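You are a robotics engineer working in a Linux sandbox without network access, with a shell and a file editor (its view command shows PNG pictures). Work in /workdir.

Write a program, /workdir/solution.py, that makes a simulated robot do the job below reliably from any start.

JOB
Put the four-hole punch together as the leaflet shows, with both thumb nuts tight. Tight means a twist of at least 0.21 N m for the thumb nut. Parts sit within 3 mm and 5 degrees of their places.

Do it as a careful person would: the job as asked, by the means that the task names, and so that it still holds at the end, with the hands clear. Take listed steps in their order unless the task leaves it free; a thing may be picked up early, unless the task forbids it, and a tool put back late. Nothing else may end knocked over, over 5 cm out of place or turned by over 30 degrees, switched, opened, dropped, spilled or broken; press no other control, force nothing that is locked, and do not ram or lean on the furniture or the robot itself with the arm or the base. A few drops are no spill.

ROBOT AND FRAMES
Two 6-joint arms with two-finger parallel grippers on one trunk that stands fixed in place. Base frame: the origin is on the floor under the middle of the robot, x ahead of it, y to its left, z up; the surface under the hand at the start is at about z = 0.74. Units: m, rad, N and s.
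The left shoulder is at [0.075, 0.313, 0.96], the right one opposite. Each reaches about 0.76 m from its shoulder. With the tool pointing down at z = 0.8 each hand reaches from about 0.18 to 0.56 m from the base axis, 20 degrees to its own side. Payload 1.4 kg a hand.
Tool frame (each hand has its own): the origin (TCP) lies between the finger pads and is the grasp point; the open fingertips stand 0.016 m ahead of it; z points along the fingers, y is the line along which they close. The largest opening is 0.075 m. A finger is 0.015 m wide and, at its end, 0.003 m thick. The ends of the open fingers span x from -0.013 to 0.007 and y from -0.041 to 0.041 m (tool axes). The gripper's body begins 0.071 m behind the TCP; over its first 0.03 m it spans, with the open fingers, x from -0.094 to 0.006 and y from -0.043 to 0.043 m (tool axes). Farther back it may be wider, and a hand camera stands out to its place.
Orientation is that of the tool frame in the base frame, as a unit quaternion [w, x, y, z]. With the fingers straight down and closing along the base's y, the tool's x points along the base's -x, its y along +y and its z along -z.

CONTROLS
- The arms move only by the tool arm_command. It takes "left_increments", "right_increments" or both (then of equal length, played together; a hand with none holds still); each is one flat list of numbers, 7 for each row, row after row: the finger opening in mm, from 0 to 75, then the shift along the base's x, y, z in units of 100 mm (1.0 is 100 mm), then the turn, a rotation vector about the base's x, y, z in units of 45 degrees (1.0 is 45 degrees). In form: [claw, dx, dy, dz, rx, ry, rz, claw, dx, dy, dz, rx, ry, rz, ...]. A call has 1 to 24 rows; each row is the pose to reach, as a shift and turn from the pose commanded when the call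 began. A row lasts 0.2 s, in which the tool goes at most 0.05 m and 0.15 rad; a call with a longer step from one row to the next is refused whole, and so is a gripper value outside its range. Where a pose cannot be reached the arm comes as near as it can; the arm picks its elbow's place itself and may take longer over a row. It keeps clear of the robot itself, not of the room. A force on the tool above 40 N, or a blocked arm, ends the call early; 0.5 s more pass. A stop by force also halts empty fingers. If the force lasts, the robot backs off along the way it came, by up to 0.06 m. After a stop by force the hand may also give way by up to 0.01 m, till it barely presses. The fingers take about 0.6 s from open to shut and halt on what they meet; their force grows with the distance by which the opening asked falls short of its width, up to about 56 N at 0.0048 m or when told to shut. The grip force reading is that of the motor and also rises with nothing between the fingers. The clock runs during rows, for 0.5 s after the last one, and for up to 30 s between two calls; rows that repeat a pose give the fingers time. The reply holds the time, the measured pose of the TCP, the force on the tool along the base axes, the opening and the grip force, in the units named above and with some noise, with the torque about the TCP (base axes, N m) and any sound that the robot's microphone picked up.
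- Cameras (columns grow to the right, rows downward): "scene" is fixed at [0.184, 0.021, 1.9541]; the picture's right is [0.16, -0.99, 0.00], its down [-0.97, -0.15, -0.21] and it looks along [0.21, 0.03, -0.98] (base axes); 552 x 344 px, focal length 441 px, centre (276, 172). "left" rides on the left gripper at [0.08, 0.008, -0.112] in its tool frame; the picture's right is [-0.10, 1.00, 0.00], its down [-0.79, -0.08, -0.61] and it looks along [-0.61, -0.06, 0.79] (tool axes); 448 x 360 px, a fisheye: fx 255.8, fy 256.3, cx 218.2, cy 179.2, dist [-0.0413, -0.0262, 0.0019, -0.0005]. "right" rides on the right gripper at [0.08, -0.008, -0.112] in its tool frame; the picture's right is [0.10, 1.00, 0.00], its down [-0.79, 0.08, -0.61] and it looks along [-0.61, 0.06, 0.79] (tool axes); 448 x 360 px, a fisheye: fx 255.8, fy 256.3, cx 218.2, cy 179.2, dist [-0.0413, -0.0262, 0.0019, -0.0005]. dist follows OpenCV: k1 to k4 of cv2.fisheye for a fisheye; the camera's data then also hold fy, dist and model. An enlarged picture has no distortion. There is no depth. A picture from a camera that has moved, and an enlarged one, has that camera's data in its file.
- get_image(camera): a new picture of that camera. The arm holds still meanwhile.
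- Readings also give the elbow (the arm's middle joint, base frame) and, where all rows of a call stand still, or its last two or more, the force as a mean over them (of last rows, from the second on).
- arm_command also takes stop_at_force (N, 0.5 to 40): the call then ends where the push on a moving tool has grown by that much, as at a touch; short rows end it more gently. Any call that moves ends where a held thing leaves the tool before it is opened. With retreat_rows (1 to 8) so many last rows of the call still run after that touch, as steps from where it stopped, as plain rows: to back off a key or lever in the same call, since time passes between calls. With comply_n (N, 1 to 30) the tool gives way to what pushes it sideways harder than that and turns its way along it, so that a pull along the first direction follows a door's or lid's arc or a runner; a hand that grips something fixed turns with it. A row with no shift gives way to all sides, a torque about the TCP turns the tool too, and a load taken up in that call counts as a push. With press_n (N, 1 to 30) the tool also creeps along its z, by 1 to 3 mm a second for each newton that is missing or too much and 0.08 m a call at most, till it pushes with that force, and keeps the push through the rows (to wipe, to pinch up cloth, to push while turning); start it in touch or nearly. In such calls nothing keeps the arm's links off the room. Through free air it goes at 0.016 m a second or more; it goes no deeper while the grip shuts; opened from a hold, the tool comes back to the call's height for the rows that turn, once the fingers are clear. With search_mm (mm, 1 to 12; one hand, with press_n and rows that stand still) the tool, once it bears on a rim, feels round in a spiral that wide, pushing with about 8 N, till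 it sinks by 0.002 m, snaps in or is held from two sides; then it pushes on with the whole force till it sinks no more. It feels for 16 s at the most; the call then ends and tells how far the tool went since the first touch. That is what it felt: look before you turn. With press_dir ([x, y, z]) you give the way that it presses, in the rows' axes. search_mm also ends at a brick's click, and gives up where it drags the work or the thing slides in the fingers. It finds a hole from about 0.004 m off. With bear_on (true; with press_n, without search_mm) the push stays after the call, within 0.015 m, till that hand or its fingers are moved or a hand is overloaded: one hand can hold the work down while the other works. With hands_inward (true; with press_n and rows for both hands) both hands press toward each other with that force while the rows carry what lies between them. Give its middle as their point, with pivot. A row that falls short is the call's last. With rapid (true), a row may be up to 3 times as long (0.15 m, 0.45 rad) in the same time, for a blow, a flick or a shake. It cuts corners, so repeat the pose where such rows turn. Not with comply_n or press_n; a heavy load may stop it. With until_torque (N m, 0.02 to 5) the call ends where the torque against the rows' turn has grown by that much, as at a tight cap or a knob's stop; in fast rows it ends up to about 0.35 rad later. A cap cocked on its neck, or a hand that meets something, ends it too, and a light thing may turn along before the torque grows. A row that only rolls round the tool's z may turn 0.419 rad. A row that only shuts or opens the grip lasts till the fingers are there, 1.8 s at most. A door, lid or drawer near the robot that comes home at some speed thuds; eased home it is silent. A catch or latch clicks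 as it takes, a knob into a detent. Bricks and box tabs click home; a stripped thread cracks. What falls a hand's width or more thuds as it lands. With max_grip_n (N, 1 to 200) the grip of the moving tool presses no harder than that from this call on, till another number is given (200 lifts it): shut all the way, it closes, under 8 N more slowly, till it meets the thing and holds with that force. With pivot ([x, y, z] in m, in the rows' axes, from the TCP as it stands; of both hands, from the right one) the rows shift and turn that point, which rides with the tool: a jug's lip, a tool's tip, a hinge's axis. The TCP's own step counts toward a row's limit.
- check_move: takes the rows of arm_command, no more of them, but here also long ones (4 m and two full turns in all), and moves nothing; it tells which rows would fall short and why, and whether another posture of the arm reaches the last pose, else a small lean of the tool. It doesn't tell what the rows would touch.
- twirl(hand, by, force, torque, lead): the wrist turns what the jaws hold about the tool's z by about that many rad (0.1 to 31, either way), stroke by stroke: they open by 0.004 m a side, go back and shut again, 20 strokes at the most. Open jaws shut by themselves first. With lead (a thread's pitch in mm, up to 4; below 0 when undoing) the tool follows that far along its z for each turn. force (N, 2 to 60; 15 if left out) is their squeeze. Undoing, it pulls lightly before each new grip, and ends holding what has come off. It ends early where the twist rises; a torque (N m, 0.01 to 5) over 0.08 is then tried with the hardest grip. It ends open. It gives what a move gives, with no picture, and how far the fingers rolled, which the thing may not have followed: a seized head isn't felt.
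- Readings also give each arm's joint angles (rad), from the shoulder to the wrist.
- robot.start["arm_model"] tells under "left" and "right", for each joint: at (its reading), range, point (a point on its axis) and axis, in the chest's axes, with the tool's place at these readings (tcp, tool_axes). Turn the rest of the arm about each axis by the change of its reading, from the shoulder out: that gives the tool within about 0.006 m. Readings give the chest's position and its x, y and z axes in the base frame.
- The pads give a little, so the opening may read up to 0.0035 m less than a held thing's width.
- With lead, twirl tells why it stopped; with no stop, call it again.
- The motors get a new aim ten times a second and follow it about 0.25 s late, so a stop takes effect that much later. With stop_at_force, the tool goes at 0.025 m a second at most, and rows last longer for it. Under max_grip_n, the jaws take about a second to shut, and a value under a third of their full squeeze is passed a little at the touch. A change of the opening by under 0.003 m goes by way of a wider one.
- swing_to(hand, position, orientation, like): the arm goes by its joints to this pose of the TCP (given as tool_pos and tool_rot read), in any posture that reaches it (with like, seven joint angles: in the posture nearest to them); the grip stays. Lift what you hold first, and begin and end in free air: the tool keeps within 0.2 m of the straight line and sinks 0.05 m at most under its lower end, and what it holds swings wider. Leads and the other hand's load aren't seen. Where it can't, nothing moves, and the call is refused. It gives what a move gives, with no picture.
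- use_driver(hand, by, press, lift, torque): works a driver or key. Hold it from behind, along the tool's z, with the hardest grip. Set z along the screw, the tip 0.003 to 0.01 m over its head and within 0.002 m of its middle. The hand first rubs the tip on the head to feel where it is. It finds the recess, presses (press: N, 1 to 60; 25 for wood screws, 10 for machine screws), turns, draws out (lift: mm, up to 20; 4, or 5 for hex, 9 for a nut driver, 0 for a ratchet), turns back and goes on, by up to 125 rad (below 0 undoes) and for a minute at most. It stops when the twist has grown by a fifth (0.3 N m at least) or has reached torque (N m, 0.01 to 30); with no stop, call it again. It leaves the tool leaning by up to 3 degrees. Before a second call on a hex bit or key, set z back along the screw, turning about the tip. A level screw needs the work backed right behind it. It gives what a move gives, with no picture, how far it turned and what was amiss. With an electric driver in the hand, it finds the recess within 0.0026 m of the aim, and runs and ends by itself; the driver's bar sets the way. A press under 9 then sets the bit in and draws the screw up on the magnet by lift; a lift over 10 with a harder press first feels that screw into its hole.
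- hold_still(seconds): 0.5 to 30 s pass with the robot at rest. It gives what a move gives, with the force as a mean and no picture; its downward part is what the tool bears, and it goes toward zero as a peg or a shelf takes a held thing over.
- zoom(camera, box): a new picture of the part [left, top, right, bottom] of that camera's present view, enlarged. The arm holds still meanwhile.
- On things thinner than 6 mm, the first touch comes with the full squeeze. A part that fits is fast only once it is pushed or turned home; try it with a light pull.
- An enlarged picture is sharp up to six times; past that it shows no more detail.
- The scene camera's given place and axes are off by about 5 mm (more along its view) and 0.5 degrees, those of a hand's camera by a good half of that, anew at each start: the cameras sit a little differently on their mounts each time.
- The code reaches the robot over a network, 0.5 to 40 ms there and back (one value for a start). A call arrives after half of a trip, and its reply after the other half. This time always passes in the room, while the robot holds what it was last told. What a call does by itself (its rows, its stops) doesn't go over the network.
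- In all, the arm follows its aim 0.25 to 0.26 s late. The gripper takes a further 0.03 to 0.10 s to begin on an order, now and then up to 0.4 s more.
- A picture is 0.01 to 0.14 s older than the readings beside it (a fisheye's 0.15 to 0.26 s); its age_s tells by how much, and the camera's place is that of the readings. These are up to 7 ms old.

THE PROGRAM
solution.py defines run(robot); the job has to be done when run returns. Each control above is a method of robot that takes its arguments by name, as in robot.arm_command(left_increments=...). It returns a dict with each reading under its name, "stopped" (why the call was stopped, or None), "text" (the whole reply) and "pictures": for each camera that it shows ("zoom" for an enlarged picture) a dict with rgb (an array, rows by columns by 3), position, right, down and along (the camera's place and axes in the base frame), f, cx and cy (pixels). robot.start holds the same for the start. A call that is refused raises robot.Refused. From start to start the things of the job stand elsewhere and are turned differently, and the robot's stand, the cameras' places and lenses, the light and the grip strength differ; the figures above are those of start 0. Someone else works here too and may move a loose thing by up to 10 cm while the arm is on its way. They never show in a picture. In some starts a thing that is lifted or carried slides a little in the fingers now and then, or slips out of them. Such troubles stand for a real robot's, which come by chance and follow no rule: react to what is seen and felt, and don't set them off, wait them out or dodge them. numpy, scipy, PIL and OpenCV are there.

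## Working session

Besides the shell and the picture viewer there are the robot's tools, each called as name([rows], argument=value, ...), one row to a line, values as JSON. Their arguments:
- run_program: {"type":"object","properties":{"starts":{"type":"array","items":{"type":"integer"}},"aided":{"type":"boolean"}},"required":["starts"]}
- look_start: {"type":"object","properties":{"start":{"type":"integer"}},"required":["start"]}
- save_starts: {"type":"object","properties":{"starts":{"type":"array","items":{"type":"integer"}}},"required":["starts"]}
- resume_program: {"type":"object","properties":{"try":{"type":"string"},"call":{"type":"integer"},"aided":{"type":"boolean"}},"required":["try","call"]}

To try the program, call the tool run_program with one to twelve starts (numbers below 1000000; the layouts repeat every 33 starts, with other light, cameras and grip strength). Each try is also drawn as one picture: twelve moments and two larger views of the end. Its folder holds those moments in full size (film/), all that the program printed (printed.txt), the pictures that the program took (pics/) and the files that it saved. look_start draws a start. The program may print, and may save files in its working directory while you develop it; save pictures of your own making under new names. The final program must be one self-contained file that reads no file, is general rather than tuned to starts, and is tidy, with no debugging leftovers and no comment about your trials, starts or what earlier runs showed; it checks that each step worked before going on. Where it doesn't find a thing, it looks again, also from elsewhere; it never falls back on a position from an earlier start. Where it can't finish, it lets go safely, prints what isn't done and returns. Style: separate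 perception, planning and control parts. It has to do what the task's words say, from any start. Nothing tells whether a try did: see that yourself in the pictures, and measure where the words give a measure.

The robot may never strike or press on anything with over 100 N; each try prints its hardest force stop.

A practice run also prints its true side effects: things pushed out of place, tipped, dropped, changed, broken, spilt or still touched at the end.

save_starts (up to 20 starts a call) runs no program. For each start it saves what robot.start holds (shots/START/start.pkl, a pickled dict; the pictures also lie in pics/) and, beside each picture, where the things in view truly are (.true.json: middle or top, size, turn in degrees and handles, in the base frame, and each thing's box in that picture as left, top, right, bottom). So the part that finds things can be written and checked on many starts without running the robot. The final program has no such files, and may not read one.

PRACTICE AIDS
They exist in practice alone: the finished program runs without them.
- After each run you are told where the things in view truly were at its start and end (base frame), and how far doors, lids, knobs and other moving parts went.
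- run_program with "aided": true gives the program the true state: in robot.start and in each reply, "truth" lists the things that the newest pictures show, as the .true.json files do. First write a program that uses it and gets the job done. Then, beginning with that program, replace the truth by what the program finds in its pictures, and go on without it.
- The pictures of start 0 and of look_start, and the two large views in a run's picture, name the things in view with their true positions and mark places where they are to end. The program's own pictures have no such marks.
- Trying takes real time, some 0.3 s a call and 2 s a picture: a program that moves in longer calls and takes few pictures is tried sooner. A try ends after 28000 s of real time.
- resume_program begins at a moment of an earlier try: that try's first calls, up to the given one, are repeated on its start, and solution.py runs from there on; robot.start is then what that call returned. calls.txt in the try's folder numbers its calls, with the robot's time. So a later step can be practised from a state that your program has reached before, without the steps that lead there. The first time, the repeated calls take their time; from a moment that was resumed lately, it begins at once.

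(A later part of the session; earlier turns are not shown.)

run_program(starts=[0,1,2,3,6,8,13,15,16,18], aided=true)

```text
start 0: the program ran to its end; ended at 53 s after 88 calls; force stops 0; side effects: none; picture: runs/013_start0/film.png
truly, at the start (base frame, m): punch base middle [0.465, 0.05, 0.773], turned -90.0 degrees; punch die middle [0.292, 0.477, 0.748], turned -42.0 degrees; return spring middle [0.594, 0.162, 0.753], turned 103.0 degrees; punch pin middle [0.56, -0.395, 0.75], turned -21.0 degrees; punch die middle [0.304, 0.423, 0.748], turned -148.0 degrees; return spring middle [0.526, 0.507, 0.753], turned -160.0 degrees; punch pin middle [0.491, -0.465, 0.764], turned 92.0 degrees; punch die middle [0.387, 0.388, 0.754], turned 25.0 degrees; return spring middle [0.477, 0.348, 0.753], turned 77.0 degrees; punch pin middle [0.482, -0.279, 0.755], turned 164.0 degrees; punch die middle [0.59, 0.12, 0.748], turned -156.0 degrees; return spring middle [0.643, 0.116, 0.753], turned -95.0 degrees; punch pin middle [0.662, -0.398, 0.764], turned -124.0 degrees; spacer collar middle [0.387, 0.497, 0.746], turned 69.0 degrees; spacer collar middle [0.69, 0.508, 0.746], turned -1.0 degrees; paper bed middle [0.457, 0.293, 0.749], turned 0.0 degrees
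truly, at the end (base frame, m): punch base middle [0.465, 0.05, 0.773], turned -90.0 degrees; punch die middle [0.292, 0.477, 0.748], turned -42.0 degrees; return spring middle [0.594, 0.162, 0.753], turned 103.0 degrees; punch pin middle [0.56, -0.395, 0.75], turned -21.0 degrees; punch die middle [0.304, 0.423, 0.748], turned -148.0 degrees; return spring middle [0.526, 0.507, 0.753], turned -160.0 degrees; punch pin middle [0.491, -0.465, 0.764], turned 92.0 degrees; punch die middle [0.387, 0.388, 0.754], turned 25.0 degrees; return spring middle [0.477, 0.348, 0.753], turned 77.0 degrees; punch pin middle [0.482, -0.279, 0.755], turned 164.0 degrees; punch die middle [0.59, 0.12, 0.748], turned -156.0 degrees; return spring middle [0.643, 0.116, 0.753], turned -95.0 degrees; punch pin middle [0.662, -0.398, 0.764], turned -124.0 degrees; spacer collar middle [0.387, 0.497, 0.746], turned 69.0 degrees; spacer collar middle [0.69, 0.508, 0.746], turned -1.0 degrees; paper bed middle [0.457, 0.293, 0.749], turned 0.0 degrees

start 1: the program ran to its end; ended at 52 s after 88 calls; force stops 0; side effects: none; picture: runs/013_start1/film.png
truly, at the start (base frame, m): punch base middle [0.354, -0.172, 0.773], turned 148.0 degrees; punch die middle [0.256, 0.3, 0.748], turned 76.0 degrees; return spring middle [0.182, 0.227, 0.753], turned 17.0 degrees; punch pin middle [0.243, -0.608, 0.764], turned 157.0 degrees; punch die middle [0.454, 0.368, 0.748], turned -40.0 degrees; return spring middle [0.356, 0.148, 0.753], turned -13.0 degrees; punch pin middle [0.641, -0.49, 0.764], turned -162.0 degrees; punch die middle [0.572, -0.005, 0.748], turned -18.0 degrees; return spring middle [0.642, 0.32, 0.753], turned 117.0 degrees; punch pin middle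 [0.517, -0.447, 0.764], turned -43.0 degrees; punch die middle [0.413, 0.347, 0.748], turned -123.0 degrees; return spring middle [0.536, 0.14, 0.753], turned -6.0 degrees; punch pin middle [0.565, -0.255, 0.764], turned 174.0 degrees; spacer collar middle [0.398, 0.138, 0.746], turned 1.0 degrees; spacer collar middle [0.414, 0.016, 0.746], turned 59.0 degrees; paper bed middle [0.365, 0.08, 0.749], turned 1.0 degrees
truly, at the end (base frame, m): punch base middle [0.354, -0.172, 0.773], turned 148.0 degrees; punch die middle [0.256, 0.3, 0.748], turned 76.0 degrees; return spring middle [0.182, 0.227, 0.753], turned 17.0 degrees; punch pin middle [0.243, -0.608, 0.764], turned 157.0 degrees; punch die middle [0.454, 0.368, 0.748], turned -40.0 degrees; return spring middle [0.356, 0.148, 0.753], turned -13.0 degrees; punch pin middle [0.641, -0.49, 0.764], turned -162.0 degrees; punch die middle [0.572, -0.005, 0.748], turned -18.0 degrees; return spring middle [0.642, 0.32, 0.753], turned 117.0 degrees; punch pin middle [0.517, -0.447, 0.764], turned -43.0 degrees; punch die middle [0.413, 0.347, 0.748], turned -123.0 degrees; return spring middle [0.536, 0.14, 0.753], turned -6.0 degrees; punch pin middle [0.565, -0.255, 0.764], turned 174.0 degrees; spacer collar middle [0.398, 0.138, 0.746], turned 1.0 degrees; spacer collar middle [0.414, 0.016, 0.746], turned 59.0 degrees; paper bed middle [0.365, 0.08, 0.749], turned 1.0 degrees

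start 2: the program ran to its end; ended at 53 s after 88 calls; force stops 0; side effects: none; picture: runs/013_start2/film.png
truly, at the start (base frame, m): punch base middle [0.448, -0.031, 0.773], turned -89.0 degrees; punch die middle [0.297, 0.164, 0.748], turned 160.0 degrees; return spring middle [0.4, 0.413, 0.753], turned -120.0 degrees; punch pin middle [0.676, -0.468, 0.764], turned 160.0 degrees; punch die middle [0.327, 0.107, 0.748], turned 92.0 degrees; return spring middle [0.368, 0.299, 0.759], turned -149.0 degrees; punch pin middle [0.238, -0.393, 0.764], turned -7.0 degrees; punch die middle [0.251, -0.031, 0.748], turned -80.0 degrees; return spring middle [0.691, 0.322, 0.753], turned 2.0 degrees; punch pin middle [0.538, -0.197, 0.764], turned -102.0 degrees; punch die middle [0.401, 0.342, 0.749], turned -178.0 degrees; return spring middle [0.306, 0.058, 0.753], turned -130.0 degrees; punch pin middle [0.646, -0.368, 0.764], turned -82.0 degrees; spacer collar middle [0.356, 0.421, 0.746], turned -91.0 degrees; spacer collar middle [0.59, 0.238, 0.746], turned 69.0 degrees; paper bed middle [0.575, 0.009, 0.749], turned -84.0 degrees
truly, at the end (base frame, m): punch base middle [0.448, -0.031, 0.773], turned -89.0 degrees; punch die middle [0.297, 0.164, 0.748], turned 160.0 degrees; return spring middle [0.4, 0.413, 0.753], turned -120.0 degrees; punch pin middle [0.676, -0.468, 0.764], turned 160.0 degrees; punch die middle [0.327, 0.107, 0.748], turned 92.0 degrees; return spring middle [0.368, 0.299, 0.759], turned -149.0 degrees; punch pin middle [0.238, -0.393, 0.764], turned -7.0 degrees; punch die middle [0.251, -0.031, 0.748], turned -80.0 degrees; return spring middle [0.691, 0.322, 0.753], turned 2.0 degrees; punch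 pin middle [0.538, -0.197, 0.764], turned -102.0 degrees; punch die middle [0.401, 0.342, 0.749], turned -178.0 degrees; return spring middle [0.306, 0.058, 0.753], turned -130.0 degrees; punch pin middle [0.646, -0.368, 0.764], turned -82.0 degrees; spacer collar middle [0.356, 0.421, 0.746], turned -91.0 degrees; spacer collar middle [0.59, 0.238, 0.746], turned 69.0 degrees; paper bed middle [0.575, 0.009, 0.749], turned -84.0 degrees

start 3: the program ran to its end; ended at 54 s after 88 calls; force stops 0; side effects: none; picture: runs/013_start3/film.png
truly, at the start (base frame, m): punch base middle [0.418, 0.022, 0.773], turned -91.0 degrees; punch die middle [0.268, 0.283, 0.748], turned -147.0 degrees; return spring middle [0.269, 0.465, 0.753], turned -128.0 degrees; punch pin middle [0.502, -0.118, 0.764], turned -119.0 degrees; punch die middle [0.317, 0.083, 0.748], turned 50.0 degrees; return spring middle [0.274, 0.039, 0.753], turned 124.0 degrees; punch pin middle [0.427, -0.451, 0.764], turned -55.0 degrees; punch die middle [0.665, 0.244, 0.748], turned -163.0 degrees; return spring middle [0.348, 0.342, 0.759], turned 177.0 degrees; punch pin middle [0.363, -0.408, 0.77], turned 139.0 degrees; punch die middle [0.488, 0.29, 0.748], turned -36.0 degrees; return spring middle [0.611, 0.238, 0.753], turned -164.0 degrees; punch pin middle [0.53, -0.081, 0.764], turned -113.0 degrees; spacer collar middle [0.522, 0.126, 0.746], turned -121.0 degrees; spacer collar middle [0.346, 0.253, 0.746], turned 35.0 degrees; paper bed middle [0.553, 0.508, 0.749], turned -170.0 degrees
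truly, at the end (base frame, m): punch base middle [0.418, 0.022, 0.773], turned -91.0 degrees; punch die middle [0.268, 0.283, 0.748], turned -147.0 degrees; return spring middle [0.269, 0.465, 0.753], turned -128.0 degrees; punch pin middle [0.502, -0.118, 0.764], turned -119.0 degrees; punch die middle [0.317, 0.083, 0.748], turned 50.0 degrees; return spring middle [0.274, 0.039, 0.753], turned 124.0 degrees; punch pin middle [0.427, -0.451, 0.764], turned -55.0 degrees; punch die middle [0.665, 0.244, 0.748], turned -163.0 degrees; return spring middle [0.348, 0.342, 0.759], turned 177.0 degrees; punch pin middle [0.363, -0.408, 0.77], turned 139.0 degrees; punch die middle [0.488, 0.29, 0.748], turned -36.0 degrees; return spring middle [0.611, 0.238, 0.753], turned -164.0 degrees; punch pin middle [0.53, -0.081, 0.764], turned -113.0 degrees; spacer collar middle [0.522, 0.126, 0.746], turned -121.0 degrees; spacer collar middle [0.346, 0.253, 0.746], turned 35.0 degrees; paper bed middle [0.553, 0.508, 0.749], turned -170.0 degrees

start 6: the program ran to its end; ended at 53 s after 88 calls; force stops 0; side effects: none; picture: runs/013_start6/film.png
truly, at the start (base frame, m): punch base middle [0.454, 0.027, 0.773], turned 81.0 degrees; punch die middle [0.394, 0.427, 0.748], turned -32.0 degrees; return spring middle [0.564, 0.274, 0.753], turned 70.0 degrees; punch pin middle [0.437, -0.548, 0.764], turned -51.0 degrees; punch die middle [0.496, 0.429, 0.748], turned -78.0 degrees; return spring middle [0.23, 0.466, 0.753], turned -111.0 degrees; punch pin middle [0.616, -0.298, 0.764], turned -112.0 degrees; return spring middle [0.554, 0.11, 0.753], turned -176.0 degrees; punch pin middle [0.383, -0.489, 0.77], turned -119.0 degrees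; punch die middle [0.418, 0.468, 0.748], turned -84.0 degrees; return spring middle [0.206, 0.299, 0.753], turned -108.0 degrees; punch pin middle [0.667, -0.305, 0.764], turned 12.0 degrees; spacer collar middle [0.395, 0.379, 0.746], turned -50.0 degrees; spacer collar middle [0.338, 0.424, 0.746], turned 29.0 degrees; paper bed middle [0.221, 0.003, 0.749], turned -96.0 degrees; guide bar middle [0.389, -0.259, 0.748], turned 6.0 degrees
truly, at the end (base frame, m): punch base middle [0.454, 0.027, 0.773], turned 81.0 degrees; punch die middle [0.394, 0.427, 0.748], turned -32.0 degrees; return spring middle [0.564, 0.274, 0.753], turned 70.0 degrees; punch pin middle [0.437, -0.548, 0.764], turned -51.0 degrees; punch die middle [0.496, 0.429, 0.748], turned -78.0 degrees; return spring middle [0.23, 0.466, 0.753], turned -111.0 degrees; punch pin middle [0.616, -0.298, 0.764], turned -112.0 degrees; return spring middle [0.554, 0.11, 0.753], turned -176.0 degrees; punch pin middle [0.383, -0.489, 0.77], turned -119.0 degrees; punch die middle [0.418, 0.468, 0.748], turned -84.0 degrees; return spring middle [0.206, 0.299, 0.753], turned -108.0 degrees; punch pin middle [0.667, -0.305, 0.764], turned 12.0 degrees; spacer collar middle [0.395, 0.379, 0.746], turned -50.0 degrees; spacer collar middle [0.338, 0.424, 0.746], turned 29.0 degrees; paper bed middle [0.221, 0.003, 0.749], turned -96.0 degrees; guide bar middle [0.389, -0.259, 0.748], turned 6.0 degrees

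start 8: the program ran to its end; ended at 53 s after 88 calls; force stops 0; side effects: none; picture: runs/013_start8/film.png
truly, at the start (base frame, m): punch base middle [0.537, -0.041, 0.773], turned 101.0 degrees; punch die middle [0.401, 0.008, 0.748], turned -18.0 degrees; return spring middle [0.367, -0.041, 0.753], turned 36.0 degrees; punch pin middle [0.69, -0.366, 0.764], turned 124.0 degrees; punch die middle [0.364, 0.11, 0.748], turned -180.0 degrees; return spring middle [0.768, 0.29, 0.753], turned 84.0 degrees; punch pin middle [0.478, -0.516, 0.764], turned -108.0 degrees; punch die middle [0.329, -0.001, 0.748], turned -21.0 degrees; return spring middle [0.403, 0.38, 0.753], turned -179.0 degrees; punch pin middle [0.638, -0.161, 0.764], turned -115.0 degrees; punch die middle [0.324, 0.266, 0.748], turned -8.0 degrees; return spring middle [0.661, 0.296, 0.753], turned -8.0 degrees; punch pin middle [0.734, -0.299, 0.764], turned 15.0 degrees; spacer collar middle [0.427, 0.245, 0.746], turned 2.0 degrees; spacer collar middle [0.491, 0.436, 0.746], turned -162.0 degrees; paper bed middle [0.48, 0.188, 0.749], turned 0.0 degrees
truly, at the end (base frame, m): punch base middle [0.537, -0.041, 0.773], turned 101.0 degrees; punch die middle [0.401, 0.008, 0.748], turned -18.0 degrees; return spring middle [0.367, -0.041, 0.753], turned 36.0 degrees; punch pin middle [0.69, -0.366, 0.764], turned 124.0 degrees; punch die middle [0.364, 0.11, 0.748], turned -180.0 degrees; return spring middle [0.768, 0.29, 0.753], turned 84.0 degrees; punch pin middle [0.478, -0.516, 0.764], turned -108.0 degrees; punch die middle [0.329, -0.001, 0.748], turned -21.0 degrees; return spring middle [0.403, 0.38, 0.753], turned -179.0 degrees; punch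 pin middle [0.638, -0.161, 0.764], turned -115.0 degrees; punch die middle [0.324, 0.266, 0.748], turned -8.0 degrees; return spring middle [0.661, 0.296, 0.753], turned -8.0 degrees; punch pin middle [0.734, -0.299, 0.764], turned 15.0 degrees; spacer collar middle [0.427, 0.245, 0.746], turned 2.0 degrees; spacer collar middle [0.491, 0.436, 0.746], turned -162.0 degrees; paper bed middle [0.48, 0.188, 0.749], turned 0.0 degrees

start 13: the program ran to its end; ended at 52 s after 88 calls; force stops 0; side effects: none; picture: runs/013_start13/film.png
truly, at the start (base frame, m): punch base middle [0.444, -0.159, 0.773], turned -89.0 degrees; punch die middle [0.587, 0.216, 0.754], turned -148.0 degrees; return spring middle [0.696, 0.246, 0.753], turned -1.0 degrees; punch pin middle [0.657, -0.426, 0.764], turned -162.0 degrees; punch die middle [0.657, 0.188, 0.748], turned -175.0 degrees; return spring middle [0.358, -0.131, 0.753], turned -68.0 degrees; punch pin middle [0.586, -0.195, 0.764], turned -42.0 degrees; punch die middle [0.561, 0.141, 0.748], turned -66.0 degrees; return spring middle [0.417, 0.148, 0.753], turned 85.0 degrees; punch pin middle [0.307, -0.155, 0.764], turned -120.0 degrees; punch die middle [0.483, 0.305, 0.748], turned 177.0 degrees; return spring middle [0.383, 0.201, 0.759], turned -130.0 degrees; punch pin middle [0.308, -0.59, 0.764], turned -116.0 degrees; spacer collar middle [0.416, 0.337, 0.746], turned 18.0 degrees; spacer collar middle [0.371, 0.267, 0.75], turned 149.0 degrees; paper bed middle [0.487, 0.081, 0.749], turned 1.0 degrees
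truly, at the end (base frame, m): punch base middle [0.444, -0.159, 0.773], turned -89.0 degrees; punch die middle [0.587, 0.216, 0.754], turned -148.0 degrees; return spring middle [0.696, 0.246, 0.753], turned -1.0 degrees; punch pin middle [0.657, -0.426, 0.764], turned -162.0 degrees; punch die middle [0.657, 0.188, 0.748], turned -175.0 degrees; return spring middle [0.358, -0.131, 0.753], turned -68.0 degrees; punch pin middle [0.586, -0.195, 0.764], turned -42.0 degrees; punch die middle [0.561, 0.141, 0.748], turned -66.0 degrees; return spring middle [0.417, 0.148, 0.753], turned 85.0 degrees; punch pin middle [0.307, -0.155, 0.764], turned -120.0 degrees; punch die middle [0.483, 0.305, 0.748], turned 177.0 degrees; return spring middle [0.383, 0.201, 0.759], turned -130.0 degrees; punch pin middle [0.308, -0.59, 0.764], turned -116.0 degrees; spacer collar middle [0.416, 0.337, 0.746], turned 18.0 degrees; spacer collar middle [0.371, 0.267, 0.75], turned 149.0 degrees; paper bed middle [0.487, 0.081, 0.749], turned 1.0 degrees

start 15: the program ran to its end; ended at 52 s after 88 calls; force stops 0; side effects: none; picture: runs/013_start15/film.png
truly, at the start (base frame, m): punch base middle [0.469, -0.061, 0.773], turned -89.0 degrees; punch die middle [0.287, 0.368, 0.748], turned -116.0 degrees; return spring middle [0.636, 0.019, 0.753], turned 118.0 degrees; punch pin middle [0.429, -0.385, 0.764], turned -114.0 degrees; punch die middle [0.595, -0.037, 0.748], turned 0.0 degrees; return spring middle [0.382, 0.237, 0.753], turned 177.0 degrees; punch pin middle [0.293, -0.146, 0.764], turned 112.0 degrees; punch die middle [0.547, 0.422, 0.748], turned 113.0 degrees; return spring middle [0.679, 0.247, 0.753], turned 131.0 degrees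; punch pin middle [0.612, -0.213, 0.764], turned -174.0 degrees; punch die middle [0.507, 0.244, 0.748], turned -1.0 degrees; return spring middle [0.664, 0.318, 0.753], turned -142.0 degrees; punch pin middle [0.642, -0.44, 0.764], turned 44.0 degrees; spacer collar middle [0.389, 0.424, 0.746], turned 101.0 degrees; spacer collar middle [0.317, 0.063, 0.746], turned -177.0 degrees; paper bed middle [0.444, 0.179, 0.749], turned 1.0 degrees
truly, at the end (base frame, m): punch base middle [0.469, -0.061, 0.773], turned -89.0 degrees; punch die middle [0.287, 0.368, 0.748], turned -116.0 degrees; return spring middle [0.636, 0.019, 0.753], turned 118.0 degrees; punch pin middle [0.429, -0.385, 0.764], turned -114.0 degrees; punch die middle [0.595, -0.037, 0.748], turned 0.0 degrees; return spring middle [0.382, 0.237, 0.753], turned 177.0 degrees; punch pin middle [0.293, -0.146, 0.764], turned 112.0 degrees; punch die middle [0.547, 0.422, 0.748], turned 113.0 degrees; return spring middle [0.679, 0.247, 0.753], turned 131.0 degrees; punch pin middle [0.612, -0.213, 0.764], turned -174.0 degrees; punch die middle [0.507, 0.244, 0.748], turned -1.0 degrees; return spring middle [0.664, 0.318, 0.753], turned -142.0 degrees; punch pin middle [0.642, -0.44, 0.764], turned 44.0 degrees; spacer collar middle [0.389, 0.424, 0.746], turned 101.0 degrees; spacer collar middle [0.317, 0.063, 0.746], turned -177.0 degrees; paper bed middle [0.444, 0.179, 0.749], turned 1.0 degrees

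start 16: the program ran to its end; ended at 55 s after 88 calls; force stops 0; side effects: none; picture: runs/013_start16/film.png
truly, at the start (base frame, m): punch base middle [0.378, -0.216, 0.773], turned 170.0 degrees; punch die middle [0.337, 0.167, 0.75], turned -173.0 degrees; return spring middle [0.201, -0.094, 0.753], turned 8.0 degrees; punch pin middle [0.249, -0.439, 0.764], turned 5.0 degrees; punch die middle [0.604, 0.083, 0.748], turned 129.0 degrees; return spring middle [0.27, -0.076, 0.753], turned -13.0 degrees; punch pin middle [0.46, -0.351, 0.764], turned 156.0 degrees; punch die middle [0.337, 0.212, 0.748], turned -122.0 degrees; return spring middle [0.563, 0.027, 0.753], turned 177.0 degrees; punch pin middle [0.638, -0.629, 0.764], turned -89.0 degrees; punch die middle [0.367, -0.088, 0.748], turned -111.0 degrees; return spring middle [0.537, -0.11, 0.753], turned -71.0 degrees; punch pin middle [0.294, -0.657, 0.77], turned -174.0 degrees; spacer collar middle [0.439, 0.223, 0.746], turned -47.0 degrees; spacer collar middle [0.185, 0.1, 0.746], turned 155.0 degrees; paper bed middle [0.348, -0.012, 0.749], turned 1.0 degrees
truly, at the end (base frame, m): punch base middle [0.378, -0.216, 0.773], turned 170.0 degrees; punch die middle [0.337, 0.167, 0.75], turned -173.0 degrees; return spring middle [0.201, -0.094, 0.753], turned 8.0 degrees; punch pin middle [0.249, -0.439, 0.764], turned 5.0 degrees; punch die middle [0.604, 0.083, 0.748], turned 129.0 degrees; return spring middle [0.27, -0.076, 0.753], turned -13.0 degrees; punch pin middle [0.46, -0.351, 0.764], turned 156.0 degrees; punch die middle [0.337, 0.212, 0.748], turned -122.0 degrees; return spring middle [0.563, 0.027, 0.753], turned 177.0 degrees; punch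 pin middle [0.638, -0.629, 0.764], turned -89.0 degrees; punch die middle [0.367, -0.088, 0.748], turned -111.0 degrees; return spring middle [0.537, -0.11, 0.753], turned -71.0 degrees; punch pin middle [0.294, -0.657, 0.77], turned -174.0 degrees; spacer collar middle [0.439, 0.223, 0.746], turned -47.0 degrees; spacer collar middle [0.185, 0.1, 0.746], turned 155.0 degrees; paper bed middle [0.348, -0.012, 0.749], turned 1.0 degrees

start 18: the program ran to its end; ended at 51 s after 88 calls; force stops 0; side effects: none; picture: runs/013_start18/film.png
truly, at the start (base frame, m): punch base middle [0.465, -0.08, 0.773], turned -90.0 degrees; punch die middle [0.658, -0.041, 0.748], turned 78.0 degrees; return spring middle [0.548, 0.135, 0.753], turned -59.0 degrees; punch pin middle [0.629, -0.433, 0.764], turned -97.0 degrees; punch die middle [0.52, 0.445, 0.748], turned -39.0 degrees; return spring middle [0.476, 0.25, 0.747], turned 169.0 degrees; punch pin middle [0.65, -0.106, 0.764], turned -23.0 degrees; punch die middle [0.441, 0.45, 0.748], turned 2.0 degrees; return spring middle [0.629, 0.106, 0.753], turned -111.0 degrees; punch pin middle [0.566, -0.21, 0.764], turned -49.0 degrees; punch die middle [0.455, 0.359, 0.754], turned 10.0 degrees; return spring middle [0.416, 0.398, 0.753], turned -126.0 degrees; punch pin middle [0.64, -0.189, 0.764], turned -140.0 degrees; spacer collar middle [0.617, 0.328, 0.75], turned -119.0 degrees; spacer collar middle [0.625, 0.055, 0.746], turned 41.0 degrees; paper bed middle [0.453, 0.195, 0.749], turned 0.0 degrees
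truly, at the end (base frame, m): punch base middle [0.465, -0.08, 0.773], turned -90.0 degrees; punch die middle [0.658, -0.041, 0.748], turned 78.0 degrees; return spring middle [0.548, 0.135, 0.753], turned -59.0 degrees; punch pin middle [0.629, -0.433, 0.764], turned -97.0 degrees; punch die middle [0.52, 0.445, 0.748], turned -39.0 degrees; return spring middle [0.476, 0.25, 0.747], turned 169.0 degrees; punch pin middle [0.65, -0.106, 0.764], turned -23.0 degrees; punch die middle [0.441, 0.45, 0.748], turned 2.0 degrees; return spring middle [0.629, 0.106, 0.753], turned -111.0 degrees; punch pin middle [0.566, -0.21, 0.764], turned -49.0 degrees; punch die middle [0.455, 0.359, 0.754], turned 10.0 degrees; return spring middle [0.416, 0.398, 0.753], turned -126.0 degrees; punch pin middle [0.64, -0.189, 0.764], turned -140.0 degrees; spacer collar middle [0.617, 0.328, 0.75], turned -119.0 degrees; spacer collar middle [0.625, 0.055, 0.746], turned 41.0 degrees; paper bed middle [0.453, 0.195, 0.749], turned 0.0 degrees
```

```bash
cd /workdir && ls && ls src dev exp runs | head -100 && wc -l src/*.py dev/*.py && cat build.py
```

```text
build.py
dev
exp
pics
runs
shots
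solution.py
src
start0
dev:
__pycache__
cal1.py
cal2.py
cal3.py
cal4.py
cal5.py
dbg.py
err1.py
err2.py
err3.py
fing.py
fit0.py
kin.py
lib.py
meas.py
meas2.py
plot.py
sheet.py
truth.py
vis0.py

exp:
survey.py

runs:
002_start8
003_start13
003_start3
004_start8
005_start8
006_start8
007_start15
007_start8
007_start9
008_start0
008_start4
009_start15
009_start9
010_start15
011_start10
012_start14
012_start15
012_start9
013_start0
013_start1
013_start13
013_start15
013_start16
013_start18
013_start2
013_start3
013_start6
013_start8

src:
a_geometry.py
b_shapes.py
c_vision.py
d_calib.py
g_arm.py
  183 src/a_geometry.py
  150 src/b_shapes.py
  268 src/c_vision.py
  115 src/d_calib.py
  155 src/g_arm.py
   59 dev/cal1.py
   49 dev/cal2.py
   57 dev/cal3.py
   52 dev/cal4.py
   13 dev/cal5.py
   35 dev/dbg.py
   16 dev/err1.py
   30 dev/err2.py
   24 dev/err3.py
   17 dev/fing.py
   75 dev/fit0.py
   32 dev/kin.py
   10 dev/lib.py
   33 dev/meas.py
   14 dev/meas2.py
   20 dev/plot.py
   15 dev/sheet.py
    7 dev/truth.py
   30 dev/vis0.py
 1459 total
import glob,re,sys
dbg='final' not in sys.argv
files=[a for a in sys.argv[1:] if a.endswith('.py')]
src=sorted(glob.glob('/workdir/src/[a-y]_*.py'))+(files or ['/workdir/src/z_run.py'])
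out=[]
for f in src:
    L=[l for l in open(f).read().rstrip('\n').split('\n') if not re.match(r'from [a-z]_\w+ import',l) and (dbg or not l.endswith('#DBG'))]
    out.append('\n'.join(L).strip('\n'))
    if dbg and len(out)==1: out.append(open('/workdir/dev/dbg.py').read())
s='\n\n\n'.join(out)+'\n'
open('/workdir/solution.py','w').write(s); compile(s,'solution.py','exec'); print(len(s.split('\n')),'lines')
```

```bash
cd /workdir && cat src/a_geometry.py src/b_shapes.py
```

```text
"""Assemble the four-hole punch as its leaflet shows.

The program has five parts: geometry (poses, the arms' kinematics and the shapes
of all things), perception, planning, control, and the job itself.  Poses are
4 x 4 matrices in the base frame; lengths are in metres.
"""
import itertools
from dataclasses import dataclass, field
from functools import cached_property

import cv2
import numpy as np
from scipy.spatial.transform import Rotation

# =============================================================================
# Geometry
# =============================================================================

MM = 1e-3
TABLE = 0.74
UP = np.array([0.0, 0.0, 1.0])
FINGERS_DOWN = np.diag([-1.0, 1.0, -1.0])


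def turn(vector):
    """Rotation matrices of rotation vectors."""
    vector = np.asarray(vector, float)
    matrices = Rotation.from_rotvec(vector.reshape(-1, 3)).as_matrix()
    return matrices.reshape(vector.shape[:-1] + (3, 3))


def turn_vector(matrix):
    """Rotation vectors of rotation matrices."""
    vectors = Rotation.from_matrix(matrix[..., :3, :3].reshape(-1, 3, 3)).as_rotvec()
    return vectors.reshape(matrix.shape[:-2] + (3,))


def about(axis, angle):
    """Rotation matrices about the x (0), y (1) or z (2) axis."""
    angle = np.asarray(angle, float)
    i, j = (axis + 1) % 3, (axis + 2) % 3
    matrix = np.zeros(angle.shape + (3, 3))
    matrix[..., axis, axis] = 1
    matrix[..., i, i] = matrix[..., j, j] = np.cos(angle)
    matrix[..., j, i] = np.sin(angle)
    matrix[..., i, j] = -np.sin(angle)
    return matrix


def pose(rotation=np.eye(3), position=(0, 0, 0)):
    rotation, position = np.asarray(rotation), np.asarray(position)
    matrix = np.zeros(np.broadcast_shapes(rotation.shape[:-2], position.shape[:-1]) + (4, 4))
    matrix[..., :3, :3], matrix[..., :3, 3], matrix[..., 3, 3] = rotation, position, 1
    return matrix


def shift(vector):
    return pose(position=vector)


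def rotate(rotation, vector):
    return (rotation[..., :3, :3] @ np.asarray(vector, float)[..., None])[..., 0]


def inverse(matrix):
    back = np.swapaxes(matrix[..., :3, :3], -1, -2)
    return pose(back, -rotate(back, matrix[..., :3, 3]))


def carry(matrix, points):
    """Points given in the frame of a pose, in the frame that the pose is given in."""
    return np.asarray(points) @ matrix[:3, :3].T + matrix[:3, 3]


def twisted(matrix, twist):
    """The pose turned about its own origin by twist[:3] and shifted by twist[3:]."""
    return pose(turn(twist[..., :3]) @ matrix[..., :3, :3], matrix[..., :3, 3] + twist[..., 3:])


def twist_between(start, end):
    rotation = end[..., :3, :3] @ np.swapaxes(start[..., :3, :3], -1, -2)
    return np.concatenate([turn_vector(rotation), end[..., :3, 3] - start[..., :3, 3]], -1)


def raised(matrix, height):
    return shift(np.multiply.outer(height, UP)) @ matrix


def on_table(x, y, yaw):
    return pose(about(2, yaw), np.stack(np.broadcast_arrays(x, y, TABLE), -1))


def yaw_of(matrix):
    return np.arctan2(matrix[..., 1, 0], matrix[..., 0, 0])


def tool_rotation(yaw, pitch):
    """Fingers down and closing level; with a pitch their tips point toward the yaw."""
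    return about(2, yaw) @ about(1, -np.asarray(pitch, float)) @ FINGERS_DOWN


def unit(vector):
    return vector / (np.linalg.norm(vector, axis=-1, keepdims=True) + 1e-12)


def rotation_onto(start, end):
    """The least rotation that takes one unit vector to another."""
    axis = np.cross(start, end)
    sine = np.linalg.norm(axis, axis=-1, keepdims=True)
    axis = np.where(sine > 1e-9, unit(axis), [1.0, 0.0, 0.0])
    return turn(axis * np.arctan2(sine, np.sum(start * end, -1, keepdims=True)))


def angle_between(a, b):
    return np.arccos(np.clip(np.sum(unit(a) * unit(b), -1), -1, 1))


def wrap(angle):
    return (angle + np.pi) % (2 * np.pi) - np.pi


def grid(*axes):
    """All combinations of the values, one in each row."""
    return np.stack(np.meshgrid(*axes, indexing="ij"), -1).reshape(-1, len(axes))


class Kinematics:
    """Closed-form kinematics of one arm.

    A posture is (azimuth, shoulder, elbow, wrist pitch, wrist swing, roll), the
    same for both arms, with the elbow at zero when it is straight.
    """

    JOINTS = [0, 1, 3, 4, 5, 6]

    def __init__(self, model, chest):
        at, limits, points, axes = (np.array(model[key], float)[self.JOINTS]
                                    for key in ("at", "range", "point", "axis"))
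        tool_axes = np.array(model["tool_axes"], float).T
        outward = unit(np.cross(axes[1], UP))
        links = np.diff(points, axis=0) @ np.array([outward, UP]).T
        self.shoulder = np.r_[points[0, :2], points[1, 2]] + chest
        self.offset = links[0, 0]
        self.upper, self.fore = np.linalg.norm(links[1:3], axis=1)
        self.bend = at[1] + at[2] - np.arctan2(*links[2])
        pitch = at[1:4].sum()
        self.drop = links[3] @ [np.sin(pitch), np.cos(pitch)]
        wrist = points[3] + self.drop * (np.sin(pitch) * outward + np.cos(pitch) * UP)
        self.tool = tool_axes.T @ (np.array(model["tcp"]) - wrist)
        self.signs = np.sign([axes[0, 2], 1, 1, 1, axes[4] @ outward, -axes[5] @ tool_axes[:, 2]])
        self.zeros = np.array([0, 0, self.bend, 0, np.pi / 2, 0])
        self.low, self.high = np.sort((limits.T - self.zeros) * self.signs, axis=0)

    def readings(self, posture):
        """The seven joint angles as the robot counts them."""
        return np.insert(posture * self.signs + self.zeros, 2, 0.0)

    def forward(self, posture):
        azimuth, lean, elbow, wrist, swing, roll = np.moveaxis(posture, -1, 0)
        pitch = lean + elbow + self.bend + wrist
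        links = ((self.upper, lean), (self.fore, lean + elbow), (self.drop, pitch))
        out = self.offset + sum(length * np.sin(angle) for length, angle in links)
        up = sum(length * np.cos(angle) for length, angle in links)
        rotation = (about(2, azimuth) @ about(1, pitch - np.pi) @ about(0, swing)
                    @ about(2, roll) @ FINGERS_DOWN)
        centre = self.shoulder + np.stack([out * np.cos(azimuth), out * np.sin(azimuth), up], -1)
        return pose(rotation, centre + rotation @ self.tool)

    def backward(self, tool):
        """The posture for a tool pose; beyond reach its elbow is straight."""
        x, y, z = np.moveaxis(tool[..., :3, 3] - tool[..., :3, :3] @ self.tool - self.shoulder, -1, 0)
        azimuth = np.arctan2(y, x)
        hand = about(2, -azimuth) @ tool[..., :3, :3] @ FINGERS_DOWN
        pitch = np.pi + np.arctan2(hand[..., 0, 2], hand[..., 2, 2])
        swing = np.arcsin(np.clip(-hand[..., 1, 2], -1, 1))
        roll = np.arctan2(hand[..., 1, 0], hand[..., 1, 1])
        out = np.hypot(x, y) - self.offset - self.drop * np.sin(pitch)
        up = z - self.drop * np.cos(pitch)
        cosine = (out ** 2 + up ** 2 - self.upper ** 2 - self.fore ** 2) / (2 * self.upper * self.fore)
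        elbow = np.arccos(np.clip(cosine, -1, 1))
        lean = np.arctan2(out, up) - np.arctan2(self.fore * np.sin(elbow),
                                                self.upper + self.fore * np.cos(elbow))
        return np.stack([azimuth, lean, elbow, pitch - lean - elbow - self.bend, swing, roll], -1)
from a_geometry import *  #DBG


class Shape:
    """A solid made of boxes and upright cylinders, with the rims of its holes.

    Boxes are (x0, x1, y0, y1, z0, z1), cylinders (x, y, z0, z1, radius) and
    rims (x, y, z, radius), all in millimetres.
    """

    def __init__(self, boxes=(), cylinders=(), rims=()):
        self.boxes = np.reshape(boxes, (-1, 3, 2)) * MM
        self.cylinders = np.reshape(cylinders, (-1, 5)) * MM
        self.rims = np.reshape(rims, (-1, 4)) * MM

    def plus(self, other, place):
        """This shape with another one, shifted to a place, joined to it."""
        x, y, z = place
        return Shape(np.vstack([self.boxes, other.boxes + np.reshape(place, (3, 1))]) / MM,
                     np.vstack([self.cylinders, other.cylinders + [x, y, z, z, 0]]) / MM,
                     np.vstack([self.rims, other.rims + [x, y, z, 0]]) / MM)

    @staticmethod
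    def _line(start, end, spacing):
        length = np.linalg.norm(np.subtract(end, start))
        count = max(2, int(length / spacing))
        points = start + np.outer((np.arange(count) + 0.5) / count, np.subtract(end, start))
        return points, np.tile(np.subtract(end, start) / count, (count, 1))

    @staticmethod
    def _circle(x, y, z, radius):
        count = int(np.clip(radius / MM * 5, 20, 48))
        angle = np.arange(count) * 2 * np.pi / count
        spoke = radius * np.c_[np.cos(angle), np.sin(angle), 0 * angle]
        return [x, y, z] + spoke, np.cross(UP, spoke) * 2 * np.pi / count

    @cached_property
    def _fixed_edges(self):
        edges = [self._circle(*rim) for rim in self.rims]
        for x, y, bottom, top, radius in self.cylinders:
            edges += [self._circle(x, y, bottom, radius), self._circle(x, y, top, radius)]
        for box in self.boxes:
            for a, b in itertools.combinations(grid(*box), 2):
                if np.count_nonzero(a != b) == 1:
                    edges.append(self._line(a, b, 4 * MM if a[0] != b[0] else 2 * MM))
        return edges

    def edges(self, eye):
        """Points on the edges seen from the eye, and the step along the edge at each."""
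        edges = list(self._fixed_edges)
        for x, y, bottom, top, radius in self.cylinders:
            bearing = np.arctan2(eye[1] - y, eye[0] - x)
            spread = np.arccos(min(1, radius / np.hypot(eye[0] - x, eye[1] - y)))
            for angle in (bearing - spread, bearing + spread):
                side = np.array([x + radius * np.cos(angle), y + radius * np.sin(angle), 0])
                edges.append(self._line(side + bottom * UP, side + top * UP, 1.5 * MM))
        points, steps = (np.vstack(part) for part in zip(*edges))
        seen = ~self.hides(points, eye)
        return points[seen], steps[seen]

    def hides(self, points, eye, margin=-0.15 * MM):
        """Which points lie behind the solid, grown by the margin, as seen from the eye."""
        ray = eye - points
        ray = np.where(np.abs(ray) < 1e-9, 1e-9, ray)
        hidden = np.zeros(len(points), bool)
        for box in self.boxes:
            a, b = (box[:, 0] - margin - points) / ray, (box[:, 1] + margin - points) / ray
            enter, leave = np.minimum(a, b).max(1), np.maximum(a, b).min(1)
            hidden |= (leave > np.maximum(enter, 0)) & (enter < 1)
        square = ray[:, 0] ** 2 + ray[:, 1] ** 2
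        for x, y, bottom, top, radius in self.cylinders:
            dx, dy = points[:, 0] - x, points[:, 1] - y
            middle = -(dx * ray[:, 0] + dy * ray[:, 1]) / square
            reach = middle ** 2 - (dx ** 2 + dy ** 2 - (radius + margin) ** 2) / square
            half = np.sqrt(np.maximum(reach, 0))
            a, b = (bottom - margin - points[:, 2]) / ray[:, 2], (top + margin - points[:, 2]) / ray[:, 2]
            enter = np.maximum(middle - half, np.minimum(a, b))
            leave = np.minimum(middle + half, np.maximum(a, b))
            hidden |= (reach > 0) & (leave > np.maximum(enter, 0)) & (enter < 1)
        return hidden

    @cached_property
    def pieces(self):
        """The corner points of each convex piece."""
        return [grid(*box) for box in self.boxes] + [
            np.vstack([self._circle(x, y, z, radius)[0] for z in (bottom, top)])
            for x, y, bottom, top, radius in self.cylinders]

    @cached_property
    def corners(self):
        return np.vstack(self.pieces)


class Wireframe(Shape):
    """Straight edges that nothing hides, each given by its two ends."""

    def __init__(self, lines):
        super().__init__()
        self._fixed_edges = [self._line(start, end, 0.5 * MM) for start, end in lines]


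# The frame of a bar lies under the middle of its row of holes, with x along the row.
HOLES = (-120, -40, 40, 120)
STUDS = (-158, 158)
BASE = Shape([(-180, 180, -58, 32, 0, 16)], [(x, 0, 16, 65, 3.95) for x in STUDS],
             [(x, 0, 16, 5.3) for x in HOLES])
BED = Shape([(-172, 172, -36, 22, 0, 10), (-140, 140, 14.3, 22, 10, 18.5)], (),
            [(x, 0, 10, 9.85) for x in HOLES] + [(x, 0, 10, 4.8) for x in STUDS])
GUIDE = Shape([(-172, 172, -13, 13, 0, 16)], (),
              [(x, 0, 16, 9) for x in HOLES] + [(x, 0, 13, 3.3) for x in HOLES]
              + [(x, 0, 16, 4.8) for x in STUDS])
HANDLE = Shape([(-138, 138, -15, 15, 0, 22)])

# The frame of a small part lies in the middle of its lower face, with z along its axis.
DIE = Shape((), [(0, 0, 0, 7, 5), (0, 0, 7, 17, 9)], [(0, 0, 17, 3.15)])
COLLAR = Shape((), [(0, 0, 0, 12, 11)], [(0, 0, 0, 4.6), (0, 0, 12, 4.6)])
NUT = Shape((), [(0, 0, 0, 4, 8), (0, 0, 4, 13, 14)], [(0, 0, 0, 4), (0, 0, 13, 4)])
SPRING = Shape((), [(0, 0, 0, 26, 7.5)])
PIN = Shape((), [(0, 0, 0, 37, 3), (0, 0, 37, 49, 8)])


class Gripper:
    """The hand's shape in the tool frame."""

    # Sections of a finger from its tip back: z, x of the far edge, x of the near edge, thickness.
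    SECTIONS = np.array([(16, -7, 6, 2.8), (0, -19, 6.5, 5.5), (-10, -28, 7, 7.5), (-25, -45, 7, 14),
                         (-40, -70, 7, 21), (-50, -96, 7, 25), (-62, -96, 7, 26)]) * MM
    BODY = Shape([(-96, 7, -46, 46, -85, -60), (-92, -60, -16, 16, -115, -85), (-15, 85, -5, 5, -128, -117)],
                 [(-44, 0, -190, -85, 31)])
    CAMERA = grid([-14 * MM, 14 * MM], [-14 * MM, 14 * MM], [-28 * MM, 0])

    @classmethod
    def finger_pieces(cls, opening):
        pieces = []
        for side in (-1, 1):
            rings = [grid([far, near], side * (opening / 2 + np.array([0, thickness])), [z])
                     for z, far, near, thickness in cls.SECTIONS]
            pieces += [np.vstack(pair) for pair in zip(rings, rings[1:])]
        return pieces

    @staticmethod
    def finger_outline(opening):
        """The edges of both fingers that stand out against the table in the hand's camera."""
        corners = np.array([(-45, 0, -35), (-6.5, 0, 16), (5.5, 0, 16), (5.5, 2.5, 16), (6, 7, -10),
                            (6.5, 15, -29)]) * MM
        lines = []
        for side in (-1, 1):
            chain = (corners + [0, opening / 2, 0]) * [1, side, 1]
            lines += zip(chain, chain[1:])
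        return Wireframe(lines)
```

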